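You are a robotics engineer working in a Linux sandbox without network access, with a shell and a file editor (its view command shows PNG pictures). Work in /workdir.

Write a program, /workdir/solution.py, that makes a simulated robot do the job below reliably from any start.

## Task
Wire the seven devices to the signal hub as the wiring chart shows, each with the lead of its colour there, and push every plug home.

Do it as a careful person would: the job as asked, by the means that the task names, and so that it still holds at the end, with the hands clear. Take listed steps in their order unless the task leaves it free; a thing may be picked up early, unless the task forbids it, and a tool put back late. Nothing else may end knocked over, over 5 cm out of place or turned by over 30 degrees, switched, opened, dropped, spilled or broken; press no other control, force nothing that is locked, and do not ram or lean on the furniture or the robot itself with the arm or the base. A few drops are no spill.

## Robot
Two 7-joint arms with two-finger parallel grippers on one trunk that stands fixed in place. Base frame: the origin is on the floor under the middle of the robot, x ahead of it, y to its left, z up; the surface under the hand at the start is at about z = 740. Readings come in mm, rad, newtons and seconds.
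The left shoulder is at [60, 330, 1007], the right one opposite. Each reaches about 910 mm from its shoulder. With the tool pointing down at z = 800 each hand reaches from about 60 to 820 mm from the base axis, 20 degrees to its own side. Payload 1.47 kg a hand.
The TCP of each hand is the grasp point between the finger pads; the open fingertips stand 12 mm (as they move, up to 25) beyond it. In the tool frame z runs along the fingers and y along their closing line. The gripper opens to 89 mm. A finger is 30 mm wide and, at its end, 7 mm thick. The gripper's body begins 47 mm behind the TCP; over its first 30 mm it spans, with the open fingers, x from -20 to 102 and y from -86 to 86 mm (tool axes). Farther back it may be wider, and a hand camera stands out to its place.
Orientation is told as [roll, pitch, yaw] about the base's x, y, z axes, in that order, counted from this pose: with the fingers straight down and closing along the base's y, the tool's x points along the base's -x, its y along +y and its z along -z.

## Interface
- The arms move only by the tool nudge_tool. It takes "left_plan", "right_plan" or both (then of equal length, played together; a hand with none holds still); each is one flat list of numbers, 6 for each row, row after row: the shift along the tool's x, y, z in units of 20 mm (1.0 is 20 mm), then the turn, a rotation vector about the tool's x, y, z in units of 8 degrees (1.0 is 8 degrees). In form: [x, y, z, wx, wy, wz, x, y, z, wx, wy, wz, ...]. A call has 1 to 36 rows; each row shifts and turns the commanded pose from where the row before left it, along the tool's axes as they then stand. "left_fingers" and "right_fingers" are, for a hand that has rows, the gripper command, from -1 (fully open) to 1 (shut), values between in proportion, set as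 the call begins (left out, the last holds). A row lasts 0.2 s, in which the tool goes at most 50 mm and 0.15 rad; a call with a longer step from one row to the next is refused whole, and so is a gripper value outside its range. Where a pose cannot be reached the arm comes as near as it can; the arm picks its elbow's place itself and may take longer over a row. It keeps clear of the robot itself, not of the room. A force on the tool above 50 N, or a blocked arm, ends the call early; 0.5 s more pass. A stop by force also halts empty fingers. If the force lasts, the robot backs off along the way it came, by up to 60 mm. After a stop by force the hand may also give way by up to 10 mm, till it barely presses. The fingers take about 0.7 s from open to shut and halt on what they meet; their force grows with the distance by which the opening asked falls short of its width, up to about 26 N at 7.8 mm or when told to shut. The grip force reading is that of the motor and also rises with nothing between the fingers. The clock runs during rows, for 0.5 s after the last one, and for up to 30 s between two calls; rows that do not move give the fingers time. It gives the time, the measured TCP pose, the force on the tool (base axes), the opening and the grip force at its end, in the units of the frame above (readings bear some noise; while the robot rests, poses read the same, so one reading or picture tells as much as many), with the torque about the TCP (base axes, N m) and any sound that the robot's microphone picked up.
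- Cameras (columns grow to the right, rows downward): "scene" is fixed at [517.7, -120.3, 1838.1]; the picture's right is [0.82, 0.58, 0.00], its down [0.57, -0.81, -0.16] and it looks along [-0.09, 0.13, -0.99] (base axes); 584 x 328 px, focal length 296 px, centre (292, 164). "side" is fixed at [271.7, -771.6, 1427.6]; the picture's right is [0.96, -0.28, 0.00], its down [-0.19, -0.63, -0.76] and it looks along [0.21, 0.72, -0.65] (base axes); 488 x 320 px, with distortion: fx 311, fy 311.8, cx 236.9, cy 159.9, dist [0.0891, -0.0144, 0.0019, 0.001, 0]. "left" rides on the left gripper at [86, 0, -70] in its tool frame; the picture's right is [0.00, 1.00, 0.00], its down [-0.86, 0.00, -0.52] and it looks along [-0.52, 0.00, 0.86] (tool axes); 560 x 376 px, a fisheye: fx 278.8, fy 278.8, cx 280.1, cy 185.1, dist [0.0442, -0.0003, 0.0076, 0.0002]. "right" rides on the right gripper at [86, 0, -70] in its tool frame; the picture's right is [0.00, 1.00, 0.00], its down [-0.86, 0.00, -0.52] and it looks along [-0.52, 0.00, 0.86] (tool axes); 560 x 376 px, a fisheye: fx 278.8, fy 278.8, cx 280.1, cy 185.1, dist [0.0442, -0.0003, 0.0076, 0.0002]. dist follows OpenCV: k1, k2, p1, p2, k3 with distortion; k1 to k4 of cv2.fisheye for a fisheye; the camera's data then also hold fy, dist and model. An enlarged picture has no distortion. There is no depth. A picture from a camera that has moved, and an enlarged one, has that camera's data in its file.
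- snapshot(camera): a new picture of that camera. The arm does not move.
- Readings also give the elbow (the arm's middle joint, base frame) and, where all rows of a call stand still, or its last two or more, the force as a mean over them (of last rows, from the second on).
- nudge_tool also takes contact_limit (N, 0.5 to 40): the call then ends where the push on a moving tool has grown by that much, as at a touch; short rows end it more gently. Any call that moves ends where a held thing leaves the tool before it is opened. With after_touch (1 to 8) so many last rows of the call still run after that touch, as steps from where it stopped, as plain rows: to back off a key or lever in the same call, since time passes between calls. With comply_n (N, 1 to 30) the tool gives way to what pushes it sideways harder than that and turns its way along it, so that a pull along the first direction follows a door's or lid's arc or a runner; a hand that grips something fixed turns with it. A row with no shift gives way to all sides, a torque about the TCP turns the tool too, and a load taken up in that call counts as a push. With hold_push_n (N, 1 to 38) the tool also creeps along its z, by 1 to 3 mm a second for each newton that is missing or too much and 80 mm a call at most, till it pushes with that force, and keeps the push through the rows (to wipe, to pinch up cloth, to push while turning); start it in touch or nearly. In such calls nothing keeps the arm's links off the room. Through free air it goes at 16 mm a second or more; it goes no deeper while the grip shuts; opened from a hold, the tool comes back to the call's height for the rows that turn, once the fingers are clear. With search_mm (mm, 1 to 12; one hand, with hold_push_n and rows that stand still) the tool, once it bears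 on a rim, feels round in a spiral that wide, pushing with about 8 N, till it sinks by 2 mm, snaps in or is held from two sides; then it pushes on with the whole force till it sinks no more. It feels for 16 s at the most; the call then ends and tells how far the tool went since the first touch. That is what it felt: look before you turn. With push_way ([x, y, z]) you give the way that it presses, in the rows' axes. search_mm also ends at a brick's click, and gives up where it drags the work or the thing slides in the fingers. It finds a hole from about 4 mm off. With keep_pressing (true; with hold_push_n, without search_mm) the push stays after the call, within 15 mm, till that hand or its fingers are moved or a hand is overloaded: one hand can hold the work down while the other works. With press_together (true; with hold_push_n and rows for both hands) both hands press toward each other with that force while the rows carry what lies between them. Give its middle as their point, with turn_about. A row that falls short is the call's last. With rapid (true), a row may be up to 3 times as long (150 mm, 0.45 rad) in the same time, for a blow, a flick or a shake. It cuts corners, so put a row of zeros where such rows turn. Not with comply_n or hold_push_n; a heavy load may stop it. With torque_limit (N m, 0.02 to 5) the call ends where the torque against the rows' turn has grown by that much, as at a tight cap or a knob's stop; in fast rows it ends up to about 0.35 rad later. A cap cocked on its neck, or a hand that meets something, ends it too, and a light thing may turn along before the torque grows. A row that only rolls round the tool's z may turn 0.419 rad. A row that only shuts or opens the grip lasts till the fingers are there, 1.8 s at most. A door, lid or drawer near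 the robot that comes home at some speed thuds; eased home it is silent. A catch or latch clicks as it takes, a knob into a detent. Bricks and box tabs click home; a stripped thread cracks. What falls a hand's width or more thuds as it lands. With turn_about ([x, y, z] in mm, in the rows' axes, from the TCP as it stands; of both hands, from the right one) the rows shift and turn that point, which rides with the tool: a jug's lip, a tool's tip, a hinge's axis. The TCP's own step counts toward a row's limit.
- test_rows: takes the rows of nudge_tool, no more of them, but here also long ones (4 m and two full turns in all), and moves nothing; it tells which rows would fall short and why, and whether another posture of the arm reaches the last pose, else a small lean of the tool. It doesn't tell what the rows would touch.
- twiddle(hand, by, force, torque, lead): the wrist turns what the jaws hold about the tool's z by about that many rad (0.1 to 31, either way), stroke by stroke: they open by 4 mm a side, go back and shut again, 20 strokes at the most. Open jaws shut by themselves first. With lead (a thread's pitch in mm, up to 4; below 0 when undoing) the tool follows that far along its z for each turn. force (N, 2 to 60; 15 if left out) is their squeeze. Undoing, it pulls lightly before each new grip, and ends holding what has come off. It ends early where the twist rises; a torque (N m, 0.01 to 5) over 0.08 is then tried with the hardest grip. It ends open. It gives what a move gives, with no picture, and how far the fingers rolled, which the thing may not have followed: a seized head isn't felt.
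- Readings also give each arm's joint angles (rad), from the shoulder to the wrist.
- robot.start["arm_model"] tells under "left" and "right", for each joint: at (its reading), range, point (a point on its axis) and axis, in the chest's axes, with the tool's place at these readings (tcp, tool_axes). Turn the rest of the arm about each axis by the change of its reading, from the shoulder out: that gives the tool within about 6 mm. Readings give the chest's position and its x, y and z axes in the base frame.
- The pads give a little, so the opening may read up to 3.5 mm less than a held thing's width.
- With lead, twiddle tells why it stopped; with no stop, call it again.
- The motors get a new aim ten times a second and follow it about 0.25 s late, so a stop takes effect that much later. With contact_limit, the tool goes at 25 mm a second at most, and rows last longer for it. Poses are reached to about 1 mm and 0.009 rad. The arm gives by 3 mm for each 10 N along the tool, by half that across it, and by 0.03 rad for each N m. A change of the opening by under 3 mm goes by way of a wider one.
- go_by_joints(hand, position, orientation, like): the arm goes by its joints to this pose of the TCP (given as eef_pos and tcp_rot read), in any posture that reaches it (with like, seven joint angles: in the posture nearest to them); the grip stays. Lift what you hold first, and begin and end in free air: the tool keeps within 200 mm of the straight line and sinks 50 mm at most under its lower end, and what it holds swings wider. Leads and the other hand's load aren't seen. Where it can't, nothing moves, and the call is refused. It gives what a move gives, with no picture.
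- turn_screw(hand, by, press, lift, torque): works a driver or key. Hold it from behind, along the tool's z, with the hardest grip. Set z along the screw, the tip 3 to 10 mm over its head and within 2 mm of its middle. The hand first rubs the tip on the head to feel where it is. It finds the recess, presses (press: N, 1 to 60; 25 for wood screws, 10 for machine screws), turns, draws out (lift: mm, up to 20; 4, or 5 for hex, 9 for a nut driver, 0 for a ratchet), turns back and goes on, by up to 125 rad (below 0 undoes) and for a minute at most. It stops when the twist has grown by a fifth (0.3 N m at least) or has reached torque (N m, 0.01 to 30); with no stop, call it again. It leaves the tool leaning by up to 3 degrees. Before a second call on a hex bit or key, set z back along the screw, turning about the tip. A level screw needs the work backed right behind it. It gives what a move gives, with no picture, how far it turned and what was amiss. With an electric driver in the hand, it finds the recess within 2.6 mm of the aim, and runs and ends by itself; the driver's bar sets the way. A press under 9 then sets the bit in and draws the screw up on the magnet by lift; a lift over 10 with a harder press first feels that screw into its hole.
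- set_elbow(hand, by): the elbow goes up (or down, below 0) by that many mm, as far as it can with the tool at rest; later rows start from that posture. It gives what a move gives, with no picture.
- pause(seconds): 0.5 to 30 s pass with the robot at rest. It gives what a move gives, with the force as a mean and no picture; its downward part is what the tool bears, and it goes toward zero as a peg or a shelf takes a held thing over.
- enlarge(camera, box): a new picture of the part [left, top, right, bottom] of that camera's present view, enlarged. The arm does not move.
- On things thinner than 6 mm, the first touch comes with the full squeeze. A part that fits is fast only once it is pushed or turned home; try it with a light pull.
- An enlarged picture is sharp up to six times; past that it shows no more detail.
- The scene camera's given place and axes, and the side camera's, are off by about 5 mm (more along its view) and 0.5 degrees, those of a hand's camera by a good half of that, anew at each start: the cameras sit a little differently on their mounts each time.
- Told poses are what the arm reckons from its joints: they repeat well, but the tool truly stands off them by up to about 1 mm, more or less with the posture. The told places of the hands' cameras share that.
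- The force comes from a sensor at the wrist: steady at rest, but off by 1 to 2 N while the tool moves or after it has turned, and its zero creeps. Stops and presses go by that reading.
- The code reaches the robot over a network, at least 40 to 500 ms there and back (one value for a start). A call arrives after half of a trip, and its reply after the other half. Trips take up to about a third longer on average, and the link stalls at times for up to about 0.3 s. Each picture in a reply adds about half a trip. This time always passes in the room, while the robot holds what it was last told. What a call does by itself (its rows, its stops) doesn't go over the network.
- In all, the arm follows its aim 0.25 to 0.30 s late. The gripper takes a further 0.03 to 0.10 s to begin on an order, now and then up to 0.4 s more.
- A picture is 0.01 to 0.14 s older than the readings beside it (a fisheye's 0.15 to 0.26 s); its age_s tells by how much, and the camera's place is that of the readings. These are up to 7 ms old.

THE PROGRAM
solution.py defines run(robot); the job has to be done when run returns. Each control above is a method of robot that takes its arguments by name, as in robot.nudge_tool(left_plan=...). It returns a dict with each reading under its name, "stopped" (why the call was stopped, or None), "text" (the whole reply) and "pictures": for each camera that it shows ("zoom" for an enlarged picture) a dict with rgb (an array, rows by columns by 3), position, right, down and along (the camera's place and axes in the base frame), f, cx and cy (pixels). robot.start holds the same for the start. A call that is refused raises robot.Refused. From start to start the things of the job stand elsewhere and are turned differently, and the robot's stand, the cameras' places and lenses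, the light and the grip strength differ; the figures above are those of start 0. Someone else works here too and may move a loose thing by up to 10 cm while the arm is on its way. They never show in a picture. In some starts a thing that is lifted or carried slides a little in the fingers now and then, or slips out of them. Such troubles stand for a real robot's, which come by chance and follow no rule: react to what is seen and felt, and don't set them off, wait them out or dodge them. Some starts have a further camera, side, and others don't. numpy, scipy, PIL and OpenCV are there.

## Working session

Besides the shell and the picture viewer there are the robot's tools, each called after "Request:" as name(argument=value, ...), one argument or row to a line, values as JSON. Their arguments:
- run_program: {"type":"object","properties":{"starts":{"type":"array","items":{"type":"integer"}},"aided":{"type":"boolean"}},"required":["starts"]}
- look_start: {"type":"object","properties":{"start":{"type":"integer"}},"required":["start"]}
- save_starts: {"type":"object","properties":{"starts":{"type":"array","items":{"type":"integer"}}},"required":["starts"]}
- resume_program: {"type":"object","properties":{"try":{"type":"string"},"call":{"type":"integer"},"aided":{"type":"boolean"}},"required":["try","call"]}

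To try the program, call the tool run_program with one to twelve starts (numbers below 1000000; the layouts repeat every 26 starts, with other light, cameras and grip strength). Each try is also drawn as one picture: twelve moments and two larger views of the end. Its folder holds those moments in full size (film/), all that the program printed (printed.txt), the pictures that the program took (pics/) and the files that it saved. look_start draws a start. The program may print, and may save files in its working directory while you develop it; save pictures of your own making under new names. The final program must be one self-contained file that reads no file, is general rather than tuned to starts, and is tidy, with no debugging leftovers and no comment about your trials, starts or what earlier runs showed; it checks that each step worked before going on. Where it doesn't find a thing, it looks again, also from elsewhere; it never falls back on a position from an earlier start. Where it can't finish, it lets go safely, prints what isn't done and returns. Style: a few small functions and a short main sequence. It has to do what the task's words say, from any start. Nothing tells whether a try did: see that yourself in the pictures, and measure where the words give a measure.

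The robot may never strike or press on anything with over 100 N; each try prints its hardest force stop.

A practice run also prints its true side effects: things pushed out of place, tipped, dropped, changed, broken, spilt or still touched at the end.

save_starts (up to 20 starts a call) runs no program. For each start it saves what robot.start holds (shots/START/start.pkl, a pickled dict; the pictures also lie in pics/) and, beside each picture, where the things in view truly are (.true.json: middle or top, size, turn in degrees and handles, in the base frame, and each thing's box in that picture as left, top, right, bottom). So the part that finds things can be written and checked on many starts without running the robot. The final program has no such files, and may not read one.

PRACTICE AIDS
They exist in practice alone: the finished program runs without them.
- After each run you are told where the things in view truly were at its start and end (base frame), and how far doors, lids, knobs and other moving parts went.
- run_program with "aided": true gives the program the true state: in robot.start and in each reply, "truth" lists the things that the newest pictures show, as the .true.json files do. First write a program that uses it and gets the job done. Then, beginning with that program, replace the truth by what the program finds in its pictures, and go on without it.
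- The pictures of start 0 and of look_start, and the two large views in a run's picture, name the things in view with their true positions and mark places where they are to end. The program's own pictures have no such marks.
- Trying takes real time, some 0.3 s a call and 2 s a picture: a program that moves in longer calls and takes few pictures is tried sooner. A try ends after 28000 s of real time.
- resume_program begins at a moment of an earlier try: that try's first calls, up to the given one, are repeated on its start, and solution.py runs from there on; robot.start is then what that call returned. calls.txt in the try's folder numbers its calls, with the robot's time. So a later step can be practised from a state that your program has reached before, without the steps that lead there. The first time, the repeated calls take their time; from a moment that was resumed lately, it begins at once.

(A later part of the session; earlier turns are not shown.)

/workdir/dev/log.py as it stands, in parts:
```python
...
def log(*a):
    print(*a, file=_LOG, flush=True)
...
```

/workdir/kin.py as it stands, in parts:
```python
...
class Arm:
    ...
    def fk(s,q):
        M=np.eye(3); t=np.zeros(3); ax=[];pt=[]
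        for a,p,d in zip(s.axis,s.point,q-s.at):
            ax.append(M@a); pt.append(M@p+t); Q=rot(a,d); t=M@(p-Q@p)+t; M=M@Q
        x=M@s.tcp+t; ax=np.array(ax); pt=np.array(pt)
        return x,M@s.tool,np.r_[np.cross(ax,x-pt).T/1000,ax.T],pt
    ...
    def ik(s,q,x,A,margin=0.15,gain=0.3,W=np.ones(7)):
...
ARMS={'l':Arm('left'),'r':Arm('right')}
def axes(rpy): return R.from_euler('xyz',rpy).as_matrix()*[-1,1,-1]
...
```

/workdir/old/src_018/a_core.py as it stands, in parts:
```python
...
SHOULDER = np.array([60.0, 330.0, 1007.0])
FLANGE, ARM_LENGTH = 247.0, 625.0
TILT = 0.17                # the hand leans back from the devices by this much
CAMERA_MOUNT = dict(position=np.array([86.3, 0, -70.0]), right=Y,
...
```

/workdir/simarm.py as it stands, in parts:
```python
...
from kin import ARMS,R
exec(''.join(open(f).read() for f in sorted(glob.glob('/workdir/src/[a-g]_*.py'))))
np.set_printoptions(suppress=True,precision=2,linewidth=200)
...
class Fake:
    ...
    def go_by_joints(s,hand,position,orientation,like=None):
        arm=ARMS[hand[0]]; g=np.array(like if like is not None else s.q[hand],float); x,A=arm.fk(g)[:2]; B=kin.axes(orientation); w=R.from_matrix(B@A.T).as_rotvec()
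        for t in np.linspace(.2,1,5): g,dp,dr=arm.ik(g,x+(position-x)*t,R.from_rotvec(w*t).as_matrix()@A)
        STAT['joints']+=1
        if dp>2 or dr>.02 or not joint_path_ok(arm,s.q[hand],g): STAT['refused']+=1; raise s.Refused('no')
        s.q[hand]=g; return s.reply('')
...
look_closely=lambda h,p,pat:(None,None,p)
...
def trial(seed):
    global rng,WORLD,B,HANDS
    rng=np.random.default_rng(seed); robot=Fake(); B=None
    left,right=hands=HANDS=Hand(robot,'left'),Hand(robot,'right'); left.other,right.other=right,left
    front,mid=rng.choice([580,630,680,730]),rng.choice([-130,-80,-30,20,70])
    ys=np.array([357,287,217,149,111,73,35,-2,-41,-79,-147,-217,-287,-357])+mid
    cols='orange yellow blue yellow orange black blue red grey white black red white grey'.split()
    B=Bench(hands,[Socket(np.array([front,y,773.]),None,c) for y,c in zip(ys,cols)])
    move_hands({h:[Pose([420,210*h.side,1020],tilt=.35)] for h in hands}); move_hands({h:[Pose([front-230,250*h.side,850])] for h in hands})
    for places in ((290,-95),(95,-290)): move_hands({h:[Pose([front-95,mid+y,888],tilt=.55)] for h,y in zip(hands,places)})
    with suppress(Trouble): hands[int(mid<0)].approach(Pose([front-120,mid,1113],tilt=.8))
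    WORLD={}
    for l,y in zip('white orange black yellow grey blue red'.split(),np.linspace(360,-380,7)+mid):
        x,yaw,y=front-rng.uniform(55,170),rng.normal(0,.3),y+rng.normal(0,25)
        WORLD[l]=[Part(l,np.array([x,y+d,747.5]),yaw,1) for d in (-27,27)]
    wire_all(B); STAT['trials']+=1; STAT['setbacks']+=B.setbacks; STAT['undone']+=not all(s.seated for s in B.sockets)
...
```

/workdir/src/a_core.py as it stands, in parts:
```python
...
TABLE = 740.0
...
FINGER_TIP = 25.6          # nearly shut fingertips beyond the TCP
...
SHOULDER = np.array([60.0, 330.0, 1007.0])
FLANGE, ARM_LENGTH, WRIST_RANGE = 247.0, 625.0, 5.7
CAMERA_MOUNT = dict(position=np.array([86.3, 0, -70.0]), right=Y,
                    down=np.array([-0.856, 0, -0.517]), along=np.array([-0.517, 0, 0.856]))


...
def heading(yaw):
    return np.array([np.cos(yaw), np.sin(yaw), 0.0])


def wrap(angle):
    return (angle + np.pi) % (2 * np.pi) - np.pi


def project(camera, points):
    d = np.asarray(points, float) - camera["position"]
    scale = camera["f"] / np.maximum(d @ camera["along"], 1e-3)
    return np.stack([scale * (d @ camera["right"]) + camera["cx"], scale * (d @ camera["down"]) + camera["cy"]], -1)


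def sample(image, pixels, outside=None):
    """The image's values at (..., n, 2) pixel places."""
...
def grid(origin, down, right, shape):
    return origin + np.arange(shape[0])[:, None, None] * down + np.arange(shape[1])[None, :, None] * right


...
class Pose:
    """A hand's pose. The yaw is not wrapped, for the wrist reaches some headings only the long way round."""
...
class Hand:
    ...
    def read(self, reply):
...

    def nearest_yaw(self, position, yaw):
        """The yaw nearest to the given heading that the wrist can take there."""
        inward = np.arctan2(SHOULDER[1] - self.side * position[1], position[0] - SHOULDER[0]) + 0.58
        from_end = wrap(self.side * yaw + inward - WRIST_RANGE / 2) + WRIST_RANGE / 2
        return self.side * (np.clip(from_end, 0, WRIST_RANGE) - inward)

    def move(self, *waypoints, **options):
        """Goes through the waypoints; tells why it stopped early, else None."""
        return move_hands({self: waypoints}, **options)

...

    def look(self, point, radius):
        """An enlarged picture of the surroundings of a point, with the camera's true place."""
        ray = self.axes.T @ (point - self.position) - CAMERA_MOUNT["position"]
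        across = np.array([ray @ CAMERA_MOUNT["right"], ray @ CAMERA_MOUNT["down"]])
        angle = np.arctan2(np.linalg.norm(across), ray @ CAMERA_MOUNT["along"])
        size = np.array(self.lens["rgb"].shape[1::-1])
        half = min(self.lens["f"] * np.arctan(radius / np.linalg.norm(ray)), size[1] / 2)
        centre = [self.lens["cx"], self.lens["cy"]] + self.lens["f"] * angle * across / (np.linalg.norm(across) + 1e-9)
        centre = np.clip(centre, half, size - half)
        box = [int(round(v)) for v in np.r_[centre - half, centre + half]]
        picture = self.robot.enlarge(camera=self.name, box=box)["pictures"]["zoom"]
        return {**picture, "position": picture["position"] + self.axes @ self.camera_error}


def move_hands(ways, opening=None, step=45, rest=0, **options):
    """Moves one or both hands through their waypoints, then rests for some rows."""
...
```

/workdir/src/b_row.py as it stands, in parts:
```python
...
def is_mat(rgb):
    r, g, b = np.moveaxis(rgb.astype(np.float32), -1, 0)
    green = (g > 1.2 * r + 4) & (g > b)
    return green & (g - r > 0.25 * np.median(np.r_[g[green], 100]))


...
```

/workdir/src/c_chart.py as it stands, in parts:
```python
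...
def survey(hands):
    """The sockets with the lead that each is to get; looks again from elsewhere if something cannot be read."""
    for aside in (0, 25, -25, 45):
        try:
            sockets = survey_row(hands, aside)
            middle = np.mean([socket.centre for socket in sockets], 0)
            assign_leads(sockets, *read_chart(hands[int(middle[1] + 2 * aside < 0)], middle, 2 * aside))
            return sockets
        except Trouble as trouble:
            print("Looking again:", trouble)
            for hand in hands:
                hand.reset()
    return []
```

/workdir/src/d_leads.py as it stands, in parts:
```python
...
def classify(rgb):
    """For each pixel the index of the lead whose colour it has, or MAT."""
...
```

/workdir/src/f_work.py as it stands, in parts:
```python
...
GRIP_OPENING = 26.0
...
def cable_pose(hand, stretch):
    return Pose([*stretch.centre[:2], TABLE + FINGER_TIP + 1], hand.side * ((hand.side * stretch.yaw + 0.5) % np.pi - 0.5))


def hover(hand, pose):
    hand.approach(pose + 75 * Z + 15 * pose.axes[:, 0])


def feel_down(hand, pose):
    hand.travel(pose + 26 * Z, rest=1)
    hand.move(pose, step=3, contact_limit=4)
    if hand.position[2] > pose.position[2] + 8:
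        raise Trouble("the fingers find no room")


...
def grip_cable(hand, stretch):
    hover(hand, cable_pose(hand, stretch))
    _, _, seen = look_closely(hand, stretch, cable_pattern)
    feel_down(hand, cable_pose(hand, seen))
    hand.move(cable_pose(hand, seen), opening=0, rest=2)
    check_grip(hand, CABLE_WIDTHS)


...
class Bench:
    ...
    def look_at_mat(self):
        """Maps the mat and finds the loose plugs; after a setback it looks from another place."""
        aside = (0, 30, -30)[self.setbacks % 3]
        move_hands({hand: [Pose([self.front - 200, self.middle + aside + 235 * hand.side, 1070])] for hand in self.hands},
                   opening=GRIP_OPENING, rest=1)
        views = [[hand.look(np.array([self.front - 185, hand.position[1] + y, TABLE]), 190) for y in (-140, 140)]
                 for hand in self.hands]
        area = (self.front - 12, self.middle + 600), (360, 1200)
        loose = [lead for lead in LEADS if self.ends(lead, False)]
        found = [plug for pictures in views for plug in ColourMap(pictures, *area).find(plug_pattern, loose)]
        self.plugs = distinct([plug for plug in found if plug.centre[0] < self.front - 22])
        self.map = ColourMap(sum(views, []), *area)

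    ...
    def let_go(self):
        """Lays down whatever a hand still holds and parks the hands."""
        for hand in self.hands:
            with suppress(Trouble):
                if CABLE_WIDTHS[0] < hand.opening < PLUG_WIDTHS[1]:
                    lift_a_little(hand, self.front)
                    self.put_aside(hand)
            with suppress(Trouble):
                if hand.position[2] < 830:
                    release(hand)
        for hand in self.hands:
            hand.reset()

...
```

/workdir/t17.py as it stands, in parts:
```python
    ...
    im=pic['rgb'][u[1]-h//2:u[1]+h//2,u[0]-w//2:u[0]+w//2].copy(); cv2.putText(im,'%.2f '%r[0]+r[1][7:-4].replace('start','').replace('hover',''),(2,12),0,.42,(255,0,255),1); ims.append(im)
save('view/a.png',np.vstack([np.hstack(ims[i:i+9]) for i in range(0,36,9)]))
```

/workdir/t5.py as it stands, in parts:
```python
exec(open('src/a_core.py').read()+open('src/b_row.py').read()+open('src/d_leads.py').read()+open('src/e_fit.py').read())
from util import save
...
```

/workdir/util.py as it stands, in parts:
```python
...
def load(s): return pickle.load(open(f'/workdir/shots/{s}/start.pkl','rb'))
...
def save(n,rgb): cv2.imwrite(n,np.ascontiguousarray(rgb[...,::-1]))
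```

```bash
cd /workdir && mkdir -p pol && cat > pol/p.py <<'E'
import os
LIKE=eval(os.environ['LIKE']); EVERY=int(os.environ['EVERY']); PARK=eval(os.environ.get('PARK','[400,450,1100]'))
def reset(self):
    with suppress(Trouble,self.robot.Refused):
        self.move(self.parked)
        if self.position[2]>900: self.read(self.robot.go_by_joints(hand=self.name,position=self.parked.position,orientation=[0,0,0],like=LIKE))
Hand.reset=reset
_look=Bench.look_at_mat
def look(b):
    for h in b.hands:
        if EVERY or b.map is None: h.reset()
    _look(b)
Bench.look_at_mat=look
_init=Hand.__init__
def init(s,r,n): _init(s,r,n); s.parked=Pose(np.array(PARK)*[1,s.side,1])
Hand.__init__=init
MOST_STEPS=30
E
export OMP_NUM_THREADS=1 OPENBLAS_NUM_THREADS=1
run(){ echo "$1 $2 $(LIKE=$1 EVERY=$2 python3 simarm.py 0 16 pol/p.py | head -1)"; }
( run "[1.0,-0.79,-0.86,2.0,-0.57,1.7,-2.9]" 1; run "[1.5,-1.3,-1.1,2.0,-1.1,2.0,-2.4]" 1;  run "[1.5,-1.3,-1.1,2.0,-1.1,2.0,-2.4]" 0 ) & 
( run "[-2.1,0.79,2.28,2.0,-0.57,1.7,-2.9]" 1; run "[-1.64,1.3,2.04,2.0,-1.1,2.0,-2.4]" 1;  run "[-1.64,1.3,2.04,2.0,-1.1,2.0,-2.4]" 0 ); wait
```

```text
[-2.1,0.79,2.28,2.0,-0.57,1.7,-2.9] 1 {'joints': 1095, 'refused': 846, 'trials': 16, 'setbacks': 195, 'undone': 7, 'hover': 184, 'lay_free_end': 6, 'trial': 5, 'lift_a_little': 4, 'lift_clear': 3, 'put_down': 1}
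[1.0,-0.79,-0.86,2.0,-0.57,1.7,-2.9] 1 {'joints': 999, 'refused': 573, 'trials': 16, 'setbacks': 156, 'undone': 5, 'lift_clear': 17, 'lift_a_little': 15, 'hover': 125, 'lay_free_end': 7, 'put_down': 5, 'trial': 5, 'plug_in': 7}
[-1.64,1.3,2.04,2.0,-1.1,2.0,-2.4] 1 {'joints': 920, 'refused': 715, 'trials': 16, 'setbacks': 137, 'undone': 5, 'hover': 129, 'lay_free_end': 5, 'trial': 5, 'lift_clear': 3, 'lift_a_little': 1, 'put_down': 1}
[1.5,-1.3,-1.1,2.0,-1.1,2.0,-2.4] 1 {'joints': 1072, 'lay_free_end': 73, 'put_down': 12, 'trials': 16, 'setbacks': 170, 'undone': 7, 'plug_in': 16, 'refused': 273, 'hover': 77, 'lift_a_little': 13, 'trial': 5, 'lift_clear': 4}
[-1.64,1.3,2.04,2.0,-1.1,2.0,-2.4] 0 {'joints': 456, 'refused': 426, 'hover': 177, 'trials': 16, 'setbacks': 213, 'undone': 8, 'lay_free_end': 7, 'put_down': 7, 'lift_clear': 24, 'lift_a_little': 22, 'trial': 5, 'plug_in': 1}
[1.5,-1.3,-1.1,2.0,-1.1,2.0,-2.4] 0 {'joints': 404, 'lay_free_end': 58, 'put_down': 14, 'trials': 16, 'setbacks': 186, 'undone': 7, 'refused': 187, 'hover': 93, 'plug_in': 11, 'lift_a_little': 23, 'trial': 5, 'lift_clear': 20}
```

```bash
cd /workdir && cat > t18.py <<'E'
from kin import *
np.set_printoptions(suppress=True,precision=2,linewidth=200)
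arm=ARMS['l']
def solve(like,x,A):
    g=np.array(like,float); p,B=arm.fk(g)[:2]; w=R.from_matrix(A@B.T).as_rotvec()
    for t in np.linspace(.1,1,10): g,dp,dr=arm.ik(g,p+(x-p)*t,R.from_rotvec(w*t).as_matrix()@B)
    return g,dp
def path(q,g):
    P=np.array([arm.fk(q+(g-q)*t)[0] for t in np.linspace(0,1,21)]); d=P[-1]-P[0]
    t=np.clip((P-P[0])@d/(d@d+1e-9),0,1)
    return np.linalg.norm(P-P[0]-t[:,None]*d,axis=1).max(), min(P[0,2],P[-1,2])-P[:,2].min()
A=axes([0,0,0])
if __name__=='__main__':
  for x in ([400,450,1100],[500,330,1100],[520,330,1200],[480,300,1250],[560,330,1100]):
    x=np.array(x,float); print(x)
    likes=[[0,-.4,0,2,0,1.4,-3],[1.0,-0.79,-0.86,2.0,-0.57,1.7,-2.9],[1.5,-1.3,-1.1,2.0,-1.1,2.0,-2.4],[-2.1,0.79,2.28,2.0,-0.57,1.7,-2.9],[-1.64,1.3,2.04,2.0,-1.1,2.0,-2.4]]
    G=[solve(l,x,A)[0] for l in likes]
    for g in G: print('  ',g,arm.fk(g)[3][3].round(),[tuple(np.round(path(q,g)).astype(int).tolist()) for q in G+[np.array([2.65,0.65,-3.05,2.54,0.01,0.78,-3.05]),np.array([-2.95,-0.06,3.02,1.8,0,1.25,-3.05])]])
E
python3 t18.py
```

```text
[ 400.  450. 1100.]
   [ 0.76 -0.63 -0.77  2.02 -0.42  1.6  -3.05] [ -17.  455. 1266.] [(0, 0), (3, 0), (29, 0), (171, 166), (217, 188), (177, 170), (98, 45)]
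   [ 1.   -0.79 -0.85  2.   -0.57  1.7  -2.9 ] [  -5.  506. 1238.] [(3, 0), (0, 0), (14, 0), (160, 152), (206, 170), (191, 177), (150, 50)]
   [ 1.5  -1.25 -0.8   1.94 -0.91  2.1  -2.53] [  79.  599. 1134.] [(29, 0), (14, 0), (0, 0), (204, 113), (206, 115), (241, 195), (304, 68)]
   [-2.12  0.8   2.28  2.   -0.58  1.71 -2.89] [  -4.  509. 1236.] [(171, 166), (160, 152), (204, 113), (0, 0), (13, 0), (408, 359), (69, 0)]
   [-1.64  1.25  2.34  1.94 -0.91  2.1  -2.53] [  79.  599. 1133.] [(217, 188), (206, 170), (206, 115), (13, 0), (0, 0), (448, 363), (140, 0)]
[ 500.  330. 1100.]
   [ 0.74 -0.16 -0.67  1.8  -0.1   1.48 -3.05] [  77.  359. 1303.] [(0, 0), (15, 0), (86, 0), (104, 102), (214, 192), (129, 105), (22, 3)]
   [ 1.39 -0.39 -1.13  1.78 -0.35  1.54 -2.84] [  90.  428. 1286.] [(15, 0), (0, 0), (25, 0), (90, 86), (207, 178), (131, 103), (94, 12)]
   [ 1.92 -1.07 -1.02  1.71 -0.95  1.97 -2.38] [ 186.  543. 1172.] [(86, 0), (25, 0), (0, 0), (260, 48), (247, 91), (202, 156), (345, 43)]
   [-1.74  0.41  2.    1.78 -0.37  1.54 -2.83] [  91.  433. 1285.] [(104, 102), (90, 86), (260, 48), (0, 0), (23, 0), (321, 302), (36, 0)]
   [-1.22  1.07  2.12  1.71 -0.95  1.97 -2.38] [ 186.  543. 1172.] [(214, 192), (207, 178), (247, 91), (23, 0), (0, 0), (428, 369), (134, 0)]
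[ 520.  330. 1200.]
   [ 1.93 -0.18 -1.75  1.3  -0.18  1.8  -3.01] [ 130.  369. 1294.] [(0, 0), (0, 0), (21, 9), (54, 23), (197, 138), (62, 0), (47, 0)]
   [ 1.91 -0.2  -1.71  1.3  -0.21  1.81 -2.99] [ 131.  374. 1293.] [(0, 0), (0, 0), (19, 7), (60, 20), (194, 133), (67, 0), (56, 0)]
   [ 2.14 -0.84 -1.1   1.23 -0.91  2.15 -2.53] [ 209.  474. 1220.] [(21, 9), (19, 7), (0, 0), (265, 1), (281, 40), (175, 55), (326, 10)]
   [-1.24  0.22  1.47  1.3  -0.23  1.81 -2.97] [ 132.  379. 1292.] [(54, 23), (60, 20), (265, 1), (0, 0), (17, 5), (221, 177), (28, 0)]
   [-1.    0.84  2.04  1.23 -0.91  2.15 -2.53] [ 209.  474. 1220.] [(197, 138), (194, 133), (281, 40), (17, 5), (0, 0), (373, 283), (116, 0)]
[ 480.  300. 1250.]
   [ 1.78 -0.08 -1.6   1.19 -0.09  1.95 -3.  ] [ 117.  344. 1299.] [(0, 0), (0, 0), (15, 1), (22, 4), (182, 130), (73, 0), (29, 0)]
   [ 1.78 -0.08 -1.61  1.19 -0.08  1.95 -3.01] [ 116.  343. 1299.] [(0, 0), (0, 0), (15, 1), (21, 4), (182, 131), (72, 0), (29, 0)]
   [ 2.17 -0.71 -1.08  1.12 -0.81  2.23 -2.49] [ 195.  446. 1246.] [(15, 1), (15, 1), (0, 0), (226, 0), (236, 39), (177, 28), (250, 3)]
   [-1.33  0.05  1.46  1.19 -0.05  1.94 -3.03] [ 115.  337. 1299.] [(22, 4), (21, 4), (226, 0), (0, 0), (16, 4), (185, 140), (22, 0)]
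   [-0.97  0.71  2.06  1.12 -0.81  2.23 -2.49] [ 195.  446. 1246.] [(182, 130), (182, 131), (236, 39), (16, 4), (0, 0), (358, 241), (73, 0)]
[ 560.  330. 1100.]
   [ 1.98 -0.27 -1.79  1.55 -0.26  1.53 -2.95] [ 143.  391. 1286.] [(0, 0), (0, 0), (29, 13), (80, 36), (209, 164), (54, 21), (118, 0)]
   [ 1.95 -0.33 -1.71  1.55 -0.33  1.55 -2.9 ] [ 146.  406. 1282.] [(0, 0), (0, 0), (23, 7), (97, 30), (199, 151), (65, 33), (142, 0)]
   [ 2.11 -1.03 -1.16  1.47 -1.03  1.97 -2.47] [ 225.  512. 1175.] [(29, 13), (23, 7), (0, 0), (320, 3), (328, 51), (167, 117), (423, 26)]
   [-1.2   0.35  1.45  1.55 -0.35  1.55 -2.89] [ 147.  410. 1280.] [(80, 36), (97, 30), (320, 3), (0, 0), (22, 6), (261, 242), (54, 0)]
   [-1.03  1.03  1.98  1.47 -1.03  1.98 -2.47] [ 225.  512. 1175.] [(209, 164), (199, 151), (328, 51), (22, 6), (0, 0), (409, 356), (180, 0)]
```

```bash
cd /workdir && mkdir -p old/src_023 && cp src/*.py old/src_023/ && python3 - <<'E'
def sub(f,a,b):
    s=open(f).read(); assert s.count(a)>=1,(f,a); open(f,'w').write(s.replace(a,b))
f='src/a_core.py'
sub(f,'''FLANGE, ARM_LENGTH, WRIST_RANGE = 247.0, 625.0, 5.7
''','''FLANGE, ARM_LENGTH, WRIST_RANGE = 247.0, 625.0, 5.7
UPRIGHT = [-1.3, 0.05, 1.45, 1.2, -0.05, 1.95, -3.0]       # joint angles from which the elbow can go any way
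ELBOW_OUT = [-1.64, 1.25, 2.34, 1.94, -0.91, 2.1, -2.53]   # joint angles far from the joints' ends
''')
s=open(f).read()
a=s.index('    def nearest_yaw'); b=s.index('    def move(self')
s=s[:a]+'''    def wrist_end(self, position):
        """The yaw at which the wrist's range begins there; it goes on toward the hand's own side."""
        return -self.side * (np.arctan2(SHOULDER[1] - self.side * position[1], position[0] - SHOULDER[0]) + WRIST_END)

    def nearest_yaw(self, position, yaw):
        """The yaw nearest to the given heading that the wrist can take there."""
        end = self.wrist_end(position)
        return end + self.side * np.clip(wrap(self.side * (yaw - end) - WRIST_RANGE / 2) + WRIST_RANGE / 2, 0, WRIST_RANGE)

'''+s[b:]
a=s.index('    def reset(self)'); b=s.index('    def look(self')
s=s[:a]+'''    def go_by_joints(self, position, like):
        with suppress(self.robot.Refused):
            self.read(self.robot.go_by_joints(hand=self.name, position=list(map(float, position)), orientation=[0, 0, 0], like=like))
            return True

    def reset(self, position):
        """Goes there with the elbow out, by way of the upright posture if need be: an arm left to itself winds up."""
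        if not self.go_by_joints(position, ELBOW_OUT):
            self.go_by_joints([480, 300 * self.side, 1250], UPRIGHT)
            self.go_by_joints(position, ELBOW_OUT)

'''+s[b:]
s=s.replace("FLANGE, ARM_LENGTH, WRIST_RANGE = 247.0, 625.0, 5.7","FLANGE, ARM_LENGTH = 247.0, 625.0\nWRIST_END, WRIST_RANGE = 0.58, 5.7")
open(f,'w').write(s)
f='src/c_chart.py'
sub(f,'''    for aside in (0, 25, -25, 45):
        try:''','''    for aside in (0, 25, -25, 45):
        for hand in hands:
            hand.reset(hand.parked.position)
        try:''')
sub(f,'''            print("Looking again:", trouble)
            for hand in hands:
                hand.reset()
''','''            print("Looking again:", trouble)
''')
f='src/f_work.py'
sub(f,'''    return Pose([*stretch.centre[:2], TABLE + FINGER_TIP + 1], hand.side * ((hand.side * stretch.yaw + 0.5) % np.pi - 0.5))
''','''    end = hand.wrist_end(stretch.centre) + 0.3 * hand.side
    return Pose([*stretch.centre[:2], TABLE + FINGER_TIP + 1], end + (stretch.yaw - end) % (hand.side * np.pi))
''')
sub(f,'''    hover(hand, cable_pose(hand, stretch))
    _, _, seen = look_closely(hand, stretch, cable_pattern)
    feel_down(hand, cable_pose(hand, seen))
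    hand.move(cable_pose(hand, seen), opening=0, rest=2)
''','''    hover(hand, cable_pose(hand, stretch))
    _, _, seen = look_closely(hand, stretch, cable_pattern)
    pose = cable_pose(hand, stretch) + (seen.centre - stretch.centre)
    feel_down(hand, pose)
    hand.move(pose, opening=0, rest=2)
''')
sub(f,'''        move_hands({hand: [Pose([self.front - 200, self.middle + aside + 235 * hand.side, 1070])] for hand in self.hands},
                   opening=GRIP_OPENING, rest=1)
''','''        for hand in sorted(self.hands, key=lambda hand: hand.position[2]):
            hand.reset([self.front - 200, self.middle + aside + 235 * hand.side, 1070])
        move_hands({hand: [] for hand in self.hands}, opening=GRIP_OPENING)
''')
sub(f,'''        for hand in self.hands:
            hand.reset()
''','''        for hand in self.hands:
            hand.reset(hand.parked.position)
''')
s=open('simarm.py').read()
s=s.replace("    move_hands({h:[Pose([420,210","    for h in hands: h.reset(h.parked.position)\n    move_hands({h:[Pose([420,210")
s=s.replace("B=None\n","B=None; HELD[0]=None\n")
open('simarm.py','w').write(s)
E
cat > pol/p.py <<'E'
import os
exec(os.environ.get('SET',''))
MOST_STEPS=30
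E
export OMP_NUM_THREADS=1 OPENBLAS_NUM_THREADS=1
python3 simarm.py 0 20 pol/p.py > /tmp/a.txt & SET="ELBOW_OUT=[-1.9,1.0,2.3,2.0,-0.75,1.9,-2.7]" python3 simarm.py 0 20 pol/p.py > /tmp/b.txt; wait; cat /tmp/a.txt /tmp/b.txt
```

```text
{'joints': 716, 'refused': 40, 'trials': 20, 'setbacks': 0, 'undone': 0}
{'joints': 738, 'refused': 49, 'trials': 20, 'setbacks': 1, 'undone': 0, 'plug_in': 1, 'put_down': 1}
plug_in r 680.0 [ 601. -283.  833.] -0.0 [-2.96 -0.32  3.05  2.1   0.01  0.56 -3.05] [-1.9   1.    2.27  1.97 -0.74  1.86 -2.72]
put_down r 680.0 [ 551. -299.  880.] -0.0 [-2.99 -0.08  3.05  2.26 -0.02  0.63 -3.05] [-1.9   1.    2.27  1.97 -0.74  1.86 -2.72]
```

```bash
cd /workdir && ls runs/023_start36/pics | sed -n '9,30p' | tr '\n' ' '; for s in 36 38 39; do grep -B1 "not where it was seen" runs/023_start$s/log.txt | grep enlarge | awk -v s=$s '{print s, $1}'; done | tr '\n' ' '; sed -n 1,5p runs/023_start36/calls.txt; cat util.py
```

```text
002_zoom.json 002_zoom.png 003_zoom.json 003_zoom.png 005_zoom.json 005_zoom.png 006_zoom.json 006_zoom.png 009_zoom.json 009_zoom.png 010_zoom.json 010_zoom.png 012_zoom.json 012_zoom.png 013_zoom.json 013_zoom.png 016_zoom.json 016_zoom.png 017_zoom.json 017_zoom.png 020_zoom.json 020_zoom.png 36 #228 36 #239 36 #272 36 #421 38 #22 38 #33 39 #227 1 1.6 s nudge_tool
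2 1.7 s enlarge
3 1.9 s enlarge
4 3.9 s nudge_tool
5 4.1 s enlarge
import pickle, numpy as np, cv2, json
def load(s): return pickle.load(open(f'/workdir/shots/{s}/start.pkl','rb'))
def project(p, P):
    P=np.asarray(P,float)
    d=P-np.asarray(p['position']); x=d@np.asarray(p['right']); y=d@np.asarray(p['down']); z=d@np.asarray(p['along'])
    m=p.get('model')
    if m=='fisheye':
        r=np.hypot(x,y)+1e-9; th=np.arctan2(r,z); k=p['dist']; t2=th*th
        td=th*(1+t2*(k[0]+t2*(k[1]+t2*(k[2]+t2*k[3])))); u=x/r*td; v=y/r*td
    else:
        u=x/z; v=y/z
        if m=='radial':
            k1,k2,p1,p2,k3=p['dist']; r2=u*u+v*v; g=1+r2*(k1+r2*(k2+r2*k3))
            u,v=u*g+2*p1*u*v+p2*(r2+2*u*u), v*g+p1*(r2+2*v*v)+2*p2*u*v
    return np.stack([p['f']*u+p['cx'], p.get('fy',p['f'])*v+p['cy']],-1)
def ortho(p,z=745,x0=850,x1=200,y0=600,y1=-600,res=1.0):
    xs=np.arange(x0,x1,-res); ys=np.arange(y0,y1,-res)
    P=np.stack(np.broadcast_arrays(xs[:,None],ys[None,:],z),-1)
    uv=project(p,P).astype(np.float32)
    return cv2.remap(p['rgb'],uv[...,0],uv[...,1],cv2.INTER_CUBIC)
def save(n,rgb): cv2.imwrite(n,np.ascontiguousarray(rgb[...,::-1]))
```

```bash
cd /workdir && cat > t19.py <<'E'
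import glob,pickle,re,sys,json
exec(''.join(open(f).read() for f in sorted(glob.glob('src/[a-g]_*.py'))))
from util import save
pal=np.array([(255,0,0),(255,130,0),(255,255,0),(0,80,255),(0,0,0),(150,150,150),(255,255,255),(30,110,90)],np.uint8)
def pic(run,n):
    j=json.load(open(f'runs/{run}/pics/{n:03d}_zoom.json')); j={k:np.array(v) if isinstance(v,list) else v for k,v in j.items()}
    j['rgb']=cv2.imread(f'runs/{run}/pics/{n:03d}_zoom.png')[...,::-1].copy(); return j
if __name__=='__main__':
    top=[];bot=[]
    for a in sys.argv[1:]:
        run,n=a.split('/'); p=pic(run,int(n)); im=cv2.resize(p['rgb'],(220,220),interpolation=cv2.INTER_AREA); cv2.putText(im,a[9:],(3,14),0,.5,(255,0,255),1)
        top.append(im); bot.append(cv2.resize(pal[classify(p['rgb'])],(220,220),interpolation=cv2.INTER_AREA))
        print(a,np.median(p['rgb'][is_mat(p['rgb'])],0))
    save('view/a.png',np.vstack([np.hstack(top),np.hstack(bot)]))
E
python3 t19.py 023_start36/{228,239,272,421} 023_start38/{22,33} 023_start39/227
```

```text
Traceback (most recent call last):
  File "/workdir/t19.py", line 11, in <module>
    run,n=a.split('/'); p=pic(run,int(n)); im=cv2.resize(p['rgb'],(220,220),interpolation=cv2.INTER_AREA); cv2.putText(im,a[9:],(3,14),0,.5,(255,0,255),1)
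                          ~~~^^^^^^^^^^^^
  File "/workdir/t19.py", line 6, in pic
    j=json.load(open(f'runs/{run}/pics/{n:03d}_zoom.json')); j={k:np.array(v) if isinstance(v,list) else v for k,v in j.items()}
                ~~~~^^^^^^^^^^^^^^^^^^^^^^^^^^^^^^^^^^^^^^
FileNotFoundError: [Errno 2] No such file or directory: 'runs/023_start36/pics/228_zoom.json'
```

View /workdir/view/a.png

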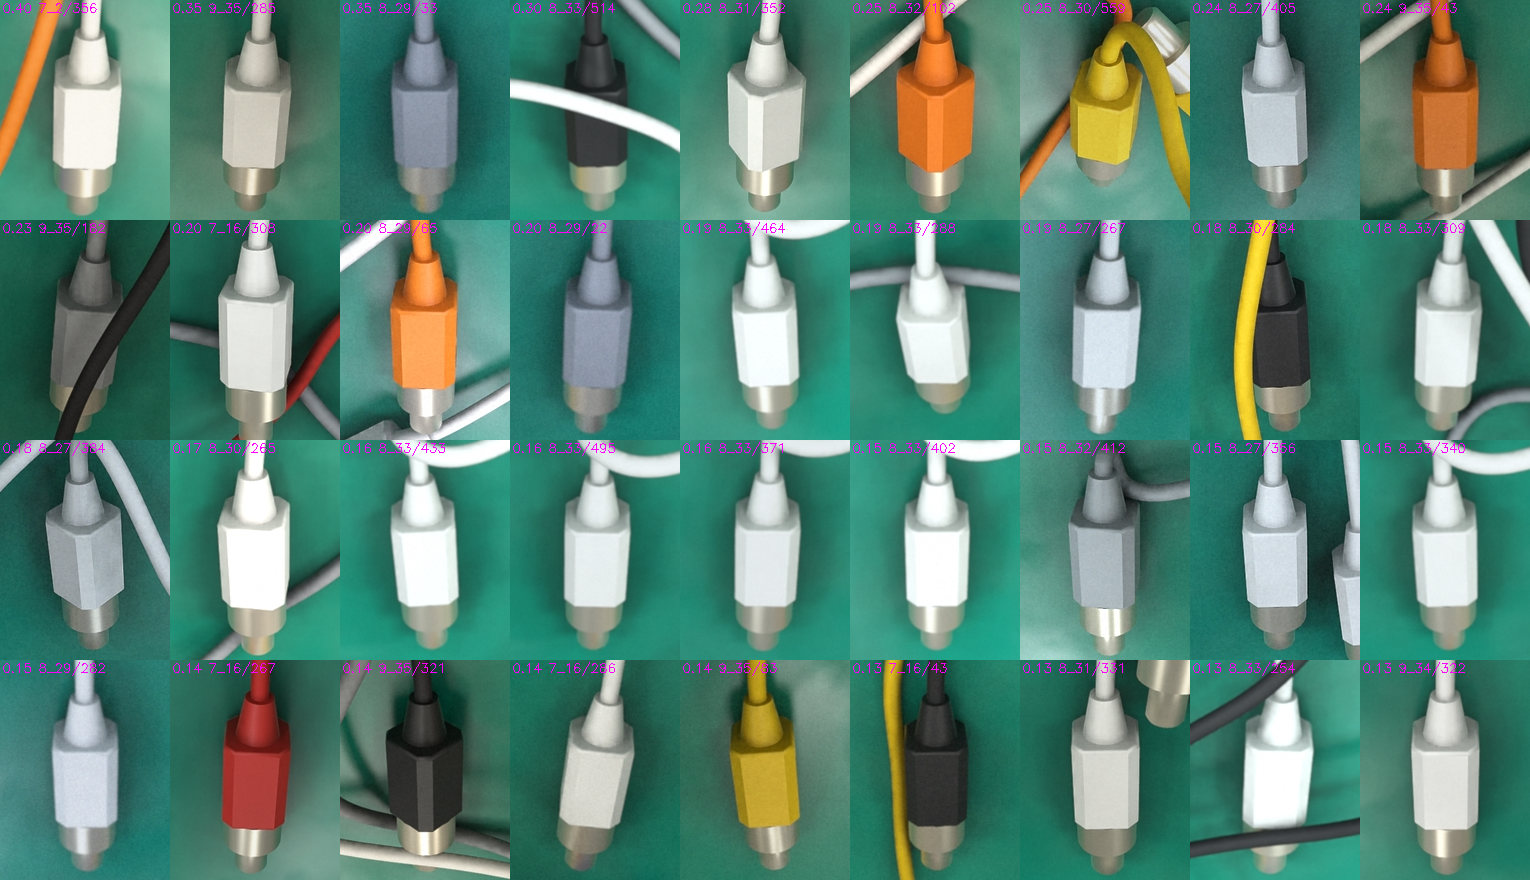

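```bash
cd /workdir && ls runs/023_start36/pics | grep png | tr '\n' ' ' | sed 's/_zoom.png//g' | cut -c1-900; ls runs/023_start36/pics | wc -l; ls runs/023_start38/pics | grep png | head -30 | tr '\n' ' '; du -sh runs; df -h /workdir | tail -1
```

```text
000_left.png 000_right.png 000_scene.png 000_side.png 002 003 005 006 009 010 012 013 016 017 020 021 022 023 025 040 050 051 052 053 055 064 073 074 075 076 079 092 101 102 103 104 106 114 123 124 125 126 128 141 149 150 151 152 154 162 170 171 172 173 175 187 195 196 197 198 200 208 216 217 218 219 221 232 240 241 242 243 245 253 260 261 262 263 265 272 273 274 275 277 283 284 285 286 288 300 307 308 309 310 312 319 320 321 322 324 336 343 344 345 346 347 349 350 352 353 354 355 356 357 358 359 361 362 363 364 366 370 380 381 382 383 385 397 405 406 407 408 409 410 411 413 414 415 416 417 418 419 420 422 423 424 425 427 439 446 447 448 449 450 451 452 454 455 456 457 459 460 461 462 464 465 466 467 469 475 476 477 478 480 492 499 500 501 502 503 504 505 507 508 509 510 511 512 514 515 517 518 519 520 522 529 536 537 538 539 541 555 556 557 558 560 571 578 579 580 581 583 590 598 599 60
456
000_left.png 000_right.png 000_scene.png 000_side.png 002_zoom.png 003_zoom.png 005_zoom.png 006_zoom.png 009_zoom.png 010_zoom.png 012_zoom.png 013_zoom.png 016_zoom.png 017_zoom.png 020_zoom.png 021_zoom.png 022_zoom.png 023_zoom.png 026_zoom.png 033_zoom.png 034_zoom.png 035_zoom.png 036_zoom.png 039_zoom.png 046_zoom.png 047_zoom.png 048_zoom.png 049_zoom.png 052_zoom.png 067_zoom.png 2.7G	runs
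/dev/vda        252G  4.3G   77G   6% /
```

```bash
cd /workdir && python3 - <<'E'
s=open('t19.py').read()
s=s.replace('''def pic(run,n):
''','''def pic(run,n):
    calls=[int(m) for m in re.findall(r"#(\\d+) enlarge",open(f'runs/{run}/log.txt').read())]
    n=sorted(int(re.findall(r'\\d+',f)[-1]) for f in glob.glob(f'runs/{run}/pics/*_zoom.png'))[calls.index(n)]
''')
open('t19.py','w').write(s)
E
python3 t19.py 023_start36/{228,239,272,421} 023_start38/{22,33} 023_start39/227
```

```text
023_start36/228 [ 28. 101.  86.]
023_start36/239 [ 31. 112.  96.]
023_start36/272 [ 71. 142. 127.]
023_start36/421 [ 38. 117. 103.]
023_start38/22 [ 32. 115. 102.]
023_start38/33 [ 25. 101.  90.]
023_start39/227 [22. 88. 77.]
```

View /workdir/view/a.png

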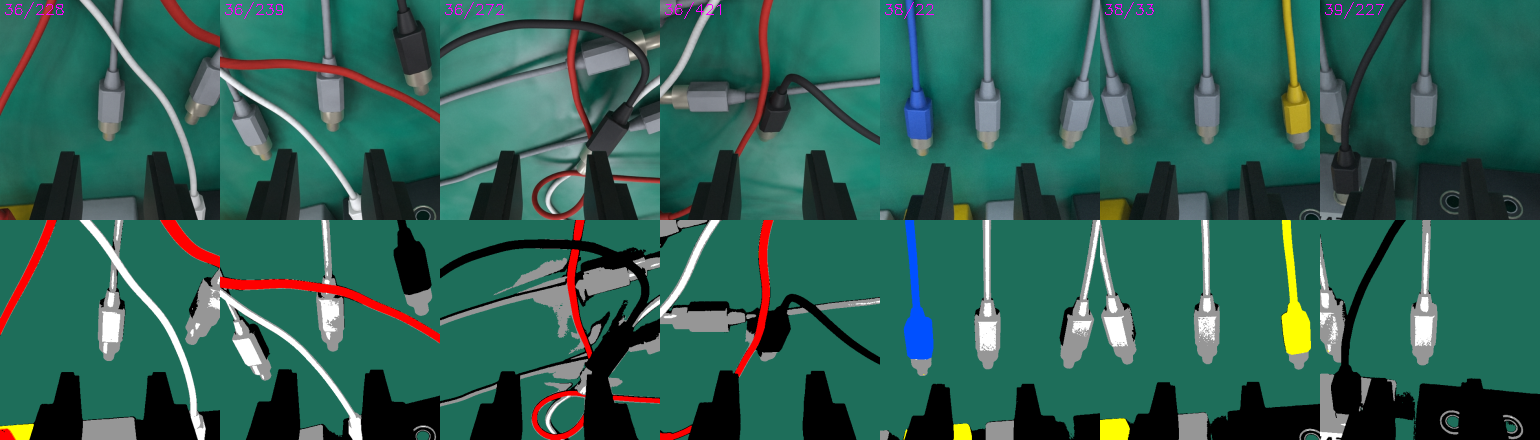

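```bash
cd /workdir && cat > t20.py <<'E'
from t19 import *
np.set_printoptions(suppress=True,precision=2,linewidth=200)
D=[]
def add(kind,run,n,lead,p,c,yaw):
    if lead not in('white','grey','black'): return
    pts=grid(c+4*heading(yaw)+2*heading(yaw+np.pi/2),-heading(yaw),-heading(yaw+np.pi/2),(8,5))
    u=project(p,pts)
    if u.min()<0 or u.max()>len(p['rgb'])-1: return
    top=np.median(sample(p['rgb'],u).reshape(-1,3),0); m=is_mat(p['rgb'])
    if m.sum()<1000: return
    px=p['rgb'][m]
    D.append((kind,run,n,lead,top,np.median(px,0),np.percentile(px[:,1],[25,50,75,90])))
for d in sorted(glob.glob('runs/01[5789]_*')+glob.glob('runs/023*')):
    run=d[5:]; lines=open(d+'/log.txt').read().split('\n'); n=0; lead=None; far=[]; cur=None
    for l in lines:
        if m:=re.match(r"\s+#(\d+) enlarge",l):
            n=int(m[1]); far=(far+[n])[-4:]
            if cur is not None: add('close',run,n,cur[0],pic(run,n),cur[1],cur[2]); cur=None
        if m:=re.match(r"PICK(?:_PLUG)? +[lr] (\w+) \[ *(\S+) +(\S+?) *\] (\S+)",l):
            c=np.array([float(m[2]),float(m[3]),755.]); cur=(m[1],c,np.radians(float(m[4])))
            if m[1] in('white','grey','black'):
                P=[pic(run,k) for k in far]; p=min(P,key=lambda p:np.abs(project(p,c)-len(p['rgb'])/2).max()); add('far',run,n,m[1],p,c,cur[2])
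        if (m:=re.match(r"(fine|HOME) (white|grey|black) \S+ (\S+)",l)) and run[:3]>='019' and float(m[3])>.4:
            p,pose,_=pickle.load(open(f'{d}/home{n}.pkl','rb')); add('home',run,n,m[2],p,pose[:3]+7.5*Z,0.)
pickle.dump(D,open('greys.pkl','wb'))
E
python3 t20.py; cat > t21.py <<'E'
import pickle,numpy as np,collections
np.set_printoptions(suppress=True,precision=2,linewidth=220)
D=pickle.load(open('greys.pkl','rb'))
F={'max/g':lambda t,m,q:t.max()/m[1],'g/g':lambda t,m,q:t[1]/m[1],'g':lambda t,m,q:t[1],'g/sqrt':lambda t,m,q:t[1]/np.sqrt(m[1]*120),'g/g75':lambda t,m,q:t[1]/q[2],'g/(g-r/2)':lambda t,m,q:t[1]/(m[1]-m[0]/2)}
for k,f in F.items():
    print(k)
    for kind in('far','close','home'):
        V={l:np.sort([f(*d[4:]) for d in D if d[0]==kind and d[3]==l]) for l in('black','grey','white')}
        print('  ',kind,len(V['grey']),'black',V['black'][-3:],'grey',V['grey'][:3],V['grey'][-5:],'white',V['white'][:5])
E
python3 t21.py
```

```text
max/g
   far 52 black [0.54 0.56 0.62] grey [0.88 0.93 0.94] [1.28 1.29 1.31 1.31 1.31] white [1.39 1.43 1.46 1.48 1.5 ]
   close 52 black [0.64 0.68 1.08] grey [0.45 0.88 0.98] [1.38 1.4  1.41 1.44 1.45] white [1.55 1.56 1.56 1.58 1.6 ]
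   home 23 black [0.51 0.52 0.52] grey [1.08 1.08 1.08] [1.27 1.28 1.29 1.3  1.36] white [1.67 1.76 1.76 1.76 1.77]
g/g
   far 52 black [0.53 0.55 0.57] grey [0.85 0.93 0.94] [1.19 1.2  1.2  1.2  1.21] white [1.39 1.43 1.44 1.48 1.5 ]
   close 52 black [0.62 0.62 1.08] grey [0.44 0.84 0.9 ] [1.31 1.31 1.33 1.34 1.36] white [1.54 1.55 1.56 1.56 1.58]
   home 23 black [0.48 0.48 0.5 ] grey [1.05 1.06 1.06] [1.23 1.23 1.24 1.27 1.27] white [1.67 1.75 1.75 1.76 1.76]
g
   far 52 black [85. 87. 89.] grey [103. 118. 126.] [185.5 186.  193.5 199.  214. ] white [191.  194.  194.5 200.  200. ]
   close 52 black [ 80.  82. 153.] grey [ 37.  94. 102.] [182. 183. 184. 192. 206.] white [164.5 165.  178.  179.  193. ]
   home 23 black [62. 63. 66.] grey [ 93.  102.5 108. ] [158.  167.  172.  175.  185.5] white [161.5 167.  171.  172.5 173.5]
g/sqrt
   far 52 black [0.62 0.62 0.63] grey [0.9  0.94 1.  ] [1.35 1.35 1.37 1.39 1.4 ] white [1.58 1.63 1.65 1.66 1.68]
   close 52 black [0.62 0.65 1.17] grey [0.37 0.85 0.9 ] [1.35 1.36 1.37 1.39 1.46] white [1.48 1.49 1.66 1.66 1.67]
   home 23 black [0.47 0.48 0.5 ] grey [0.96 0.98 0.98] [1.18 1.24 1.26 1.29 1.31] white [1.59 1.63 1.65 1.65 1.66]
g/g75
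   far 52 black [0.5  0.52 0.54] grey [0.8  0.88 0.89] [1.13 1.14 1.14 1.14 1.16] white [1.32 1.38 1.38 1.41 1.41]
   close 52 black [0.54 0.58 1.02] grey [0.41 0.77 0.8 ] [1.2  1.21 1.21 1.24 1.29] white [1.39 1.42 1.42 1.44 1.49]
   home 23 black [0.44 0.45 0.46] grey [0.95 0.98 0.98] [1.12 1.14 1.14 1.17 1.17] white [1.55 1.63 1.64 1.64 1.64]
g/(g-r/2)
   far 52 black [0.64 0.67 0.67] grey [1.03 1.12 1.15] [1.43 1.43 1.44 1.44 1.45] white [1.71 1.71 1.79 1.79 1.81]
   close 52 black [0.79 0.82 1.44] grey [0.51 1.07 1.13] [1.55 1.56 1.58 1.6  1.62] white [1.83 1.83 1.87 1.87 1.87]
   home 23 black [0.56 0.56 0.58] grey [1.2  1.21 1.21] [1.39 1.4  1.42 1.44 1.45] white [1.93 2.01 2.02 2.02 2.03]
```

```bash
cd /workdir && cat > t22.py <<'E'
import pickle,numpy as np
np.set_printoptions(suppress=True,precision=2,linewidth=220)
D=pickle.load(open('greys.pkl','rb'))
T=np.array([d[4] for d in D]);M=np.array([d[5] for d in D]);L=np.array([d[3] for d in D])
for ch,name in ((T[:,1],'g'),(T[:,0],'r'),(T.min(1),'min'),(T.mean(1),'mean')):
  for b in (0,0.5,1):
    out=[]
    for a in (0.5,0.6,0.7,0.8,0.9,1):
        v=ch/100/((M[:,1]-b*M[:,0])/100)**a; g=np.sort(v[L=='grey']); w=np.sort(v[L=='white']); k=np.sort(v[L=='black'])
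        out.append(f"{a}: {g[-1]:.2f}/{w[0]:.2f} {w[0]/g[-1]:.2f} ({w[2]/g[-3]:.2f})")
    print(name,b,' | '.join(out))
a=.7;v=T[:,1]/100/(M[:,1]/100)**a
print([np.sort(v[L==l])[[0,1,2,3,-4,-3,-2,-1]] for l in('black','grey','white')], M[:,1].min(),M[:,1].max())
E
python3 t22.py
```

```text
g 0 0.5: 1.59/1.62 1.01 (1.14) | 0.6: 1.51/1.61 1.06 (1.14) | 0.7: 1.44/1.60 1.11 (1.15) | 0.8: 1.39/1.54 1.11 (1.16) | 0.9: 1.36/1.47 1.08 (1.12) | 1: 1.36/1.39 1.02 (1.08)
g 0.5 0.5: 1.74/1.80 1.03 (1.10) | 0.6: 1.71/1.83 1.07 (1.13) | 0.7: 1.68/1.81 1.08 (1.16) | 0.8: 1.66/1.78 1.07 (1.20) | 0.9: 1.64/1.74 1.06 (1.18) | 1: 1.62/1.71 1.05 (1.13)
g 1 0.5: 2.06/2.01 0.98 (1.04) | 0.6: 2.10/2.09 0.99 (1.08) | 0.7: 2.15/2.10 0.98 (1.08) | 0.8: 2.20/2.11 0.96 (1.07) | 0.9: 2.25/2.11 0.94 (1.06) | 1: 2.30/2.11 0.92 (1.02)
r 0 0.5: 1.49/1.54 1.03 (1.10) | 0.6: 1.45/1.54 1.07 (1.16) | 0.7: 1.41/1.49 1.06 (1.19) | 0.8: 1.37/1.44 1.05 (1.18) | 0.9: 1.34/1.38 1.04 (1.16) | 1: 1.32/1.33 1.01 (1.12)
r 0.5 0.5: 1.65/1.71 1.03 (1.09) | 0.6: 1.62/1.72 1.07 (1.15) | 0.7: 1.61/1.69 1.05 (1.16) | 0.8: 1.61/1.65 1.03 (1.17) | 0.9: 1.60/1.62 1.01 (1.17) | 1: 1.60/1.59 0.99 (1.16)
r 1 0.5: 1.92/1.93 1.00 (1.02) | 0.6: 1.98/1.96 0.99 (1.05) | 0.7: 2.04/1.96 0.96 (1.08) | 0.8: 2.11/1.96 0.93 (1.09) | 0.9: 2.18/1.96 0.90 (1.09) | 1: 2.25/1.96 0.87 (1.08)
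min 0 0.5: 1.49/1.54 1.03 (1.08) | 0.6: 1.45/1.54 1.07 (1.11) | 0.7: 1.41/1.49 1.06 (1.16) | 0.8: 1.37/1.44 1.05 (1.18) | 0.9: 1.33/1.38 1.04 (1.14) | 1: 1.32/1.33 1.01 (1.09)
min 0.5 0.5: 1.65/1.71 1.03 (1.07) | 0.6: 1.60/1.72 1.08 (1.11) | 0.7: 1.59/1.69 1.06 (1.16) | 0.8: 1.59/1.65 1.04 (1.17) | 0.9: 1.58/1.62 1.02 (1.18) | 1: 1.58/1.59 1.00 (1.14)
min 1 0.5: 1.92/1.87 0.97 (1.02) | 0.6: 1.97/1.94 0.98 (1.04) | 0.7: 2.02/1.96 0.97 (1.07) | 0.8: 2.08/1.96 0.94 (1.09) | 0.9: 2.15/1.96 0.91 (1.09) | 1: 2.22/1.96 0.89 (1.08)
mean 0 0.5: 1.59/1.61 1.02 (1.10) | 0.6: 1.51/1.61 1.07 (1.11) | 0.7: 1.43/1.56 1.09 (1.15) | 0.8: 1.39/1.50 1.08 (1.16) | 0.9: 1.37/1.44 1.05 (1.12) | 1: 1.37/1.39 1.01 (1.08)
mean 0.5 0.5: 1.74/1.78 1.03 (1.08) | 0.6: 1.68/1.80 1.07 (1.10) | 0.7: 1.66/1.76 1.06 (1.15) | 0.8: 1.64/1.72 1.05 (1.17) | 0.9: 1.62/1.69 1.04 (1.16) | 1: 1.60/1.66 1.04 (1.12)
mean 1 0.5: 2.03/1.98 0.98 (1.02) | 0.6: 2.07/2.04 0.98 (1.05) | 0.7: 2.12/2.04 0.96 (1.06) | 0.8: 2.17/2.04 0.94 (1.06) | 0.9: 2.22/2.05 0.92 (1.03) | 1: 2.27/2.05 0.90 (1.01)
[array([0.2 , 0.28, 0.37, 0.37, 0.63, 0.66, 0.67, 1.2 ]), array([0.42, 0.93, 0.93, 0.95, 1.41, 1.41, 1.42, 1.44]), array([1.6 , 1.61, 1.62, 1.66, 2.02, 2.02, 2.06, 2.07])] 79.0 194.0
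```

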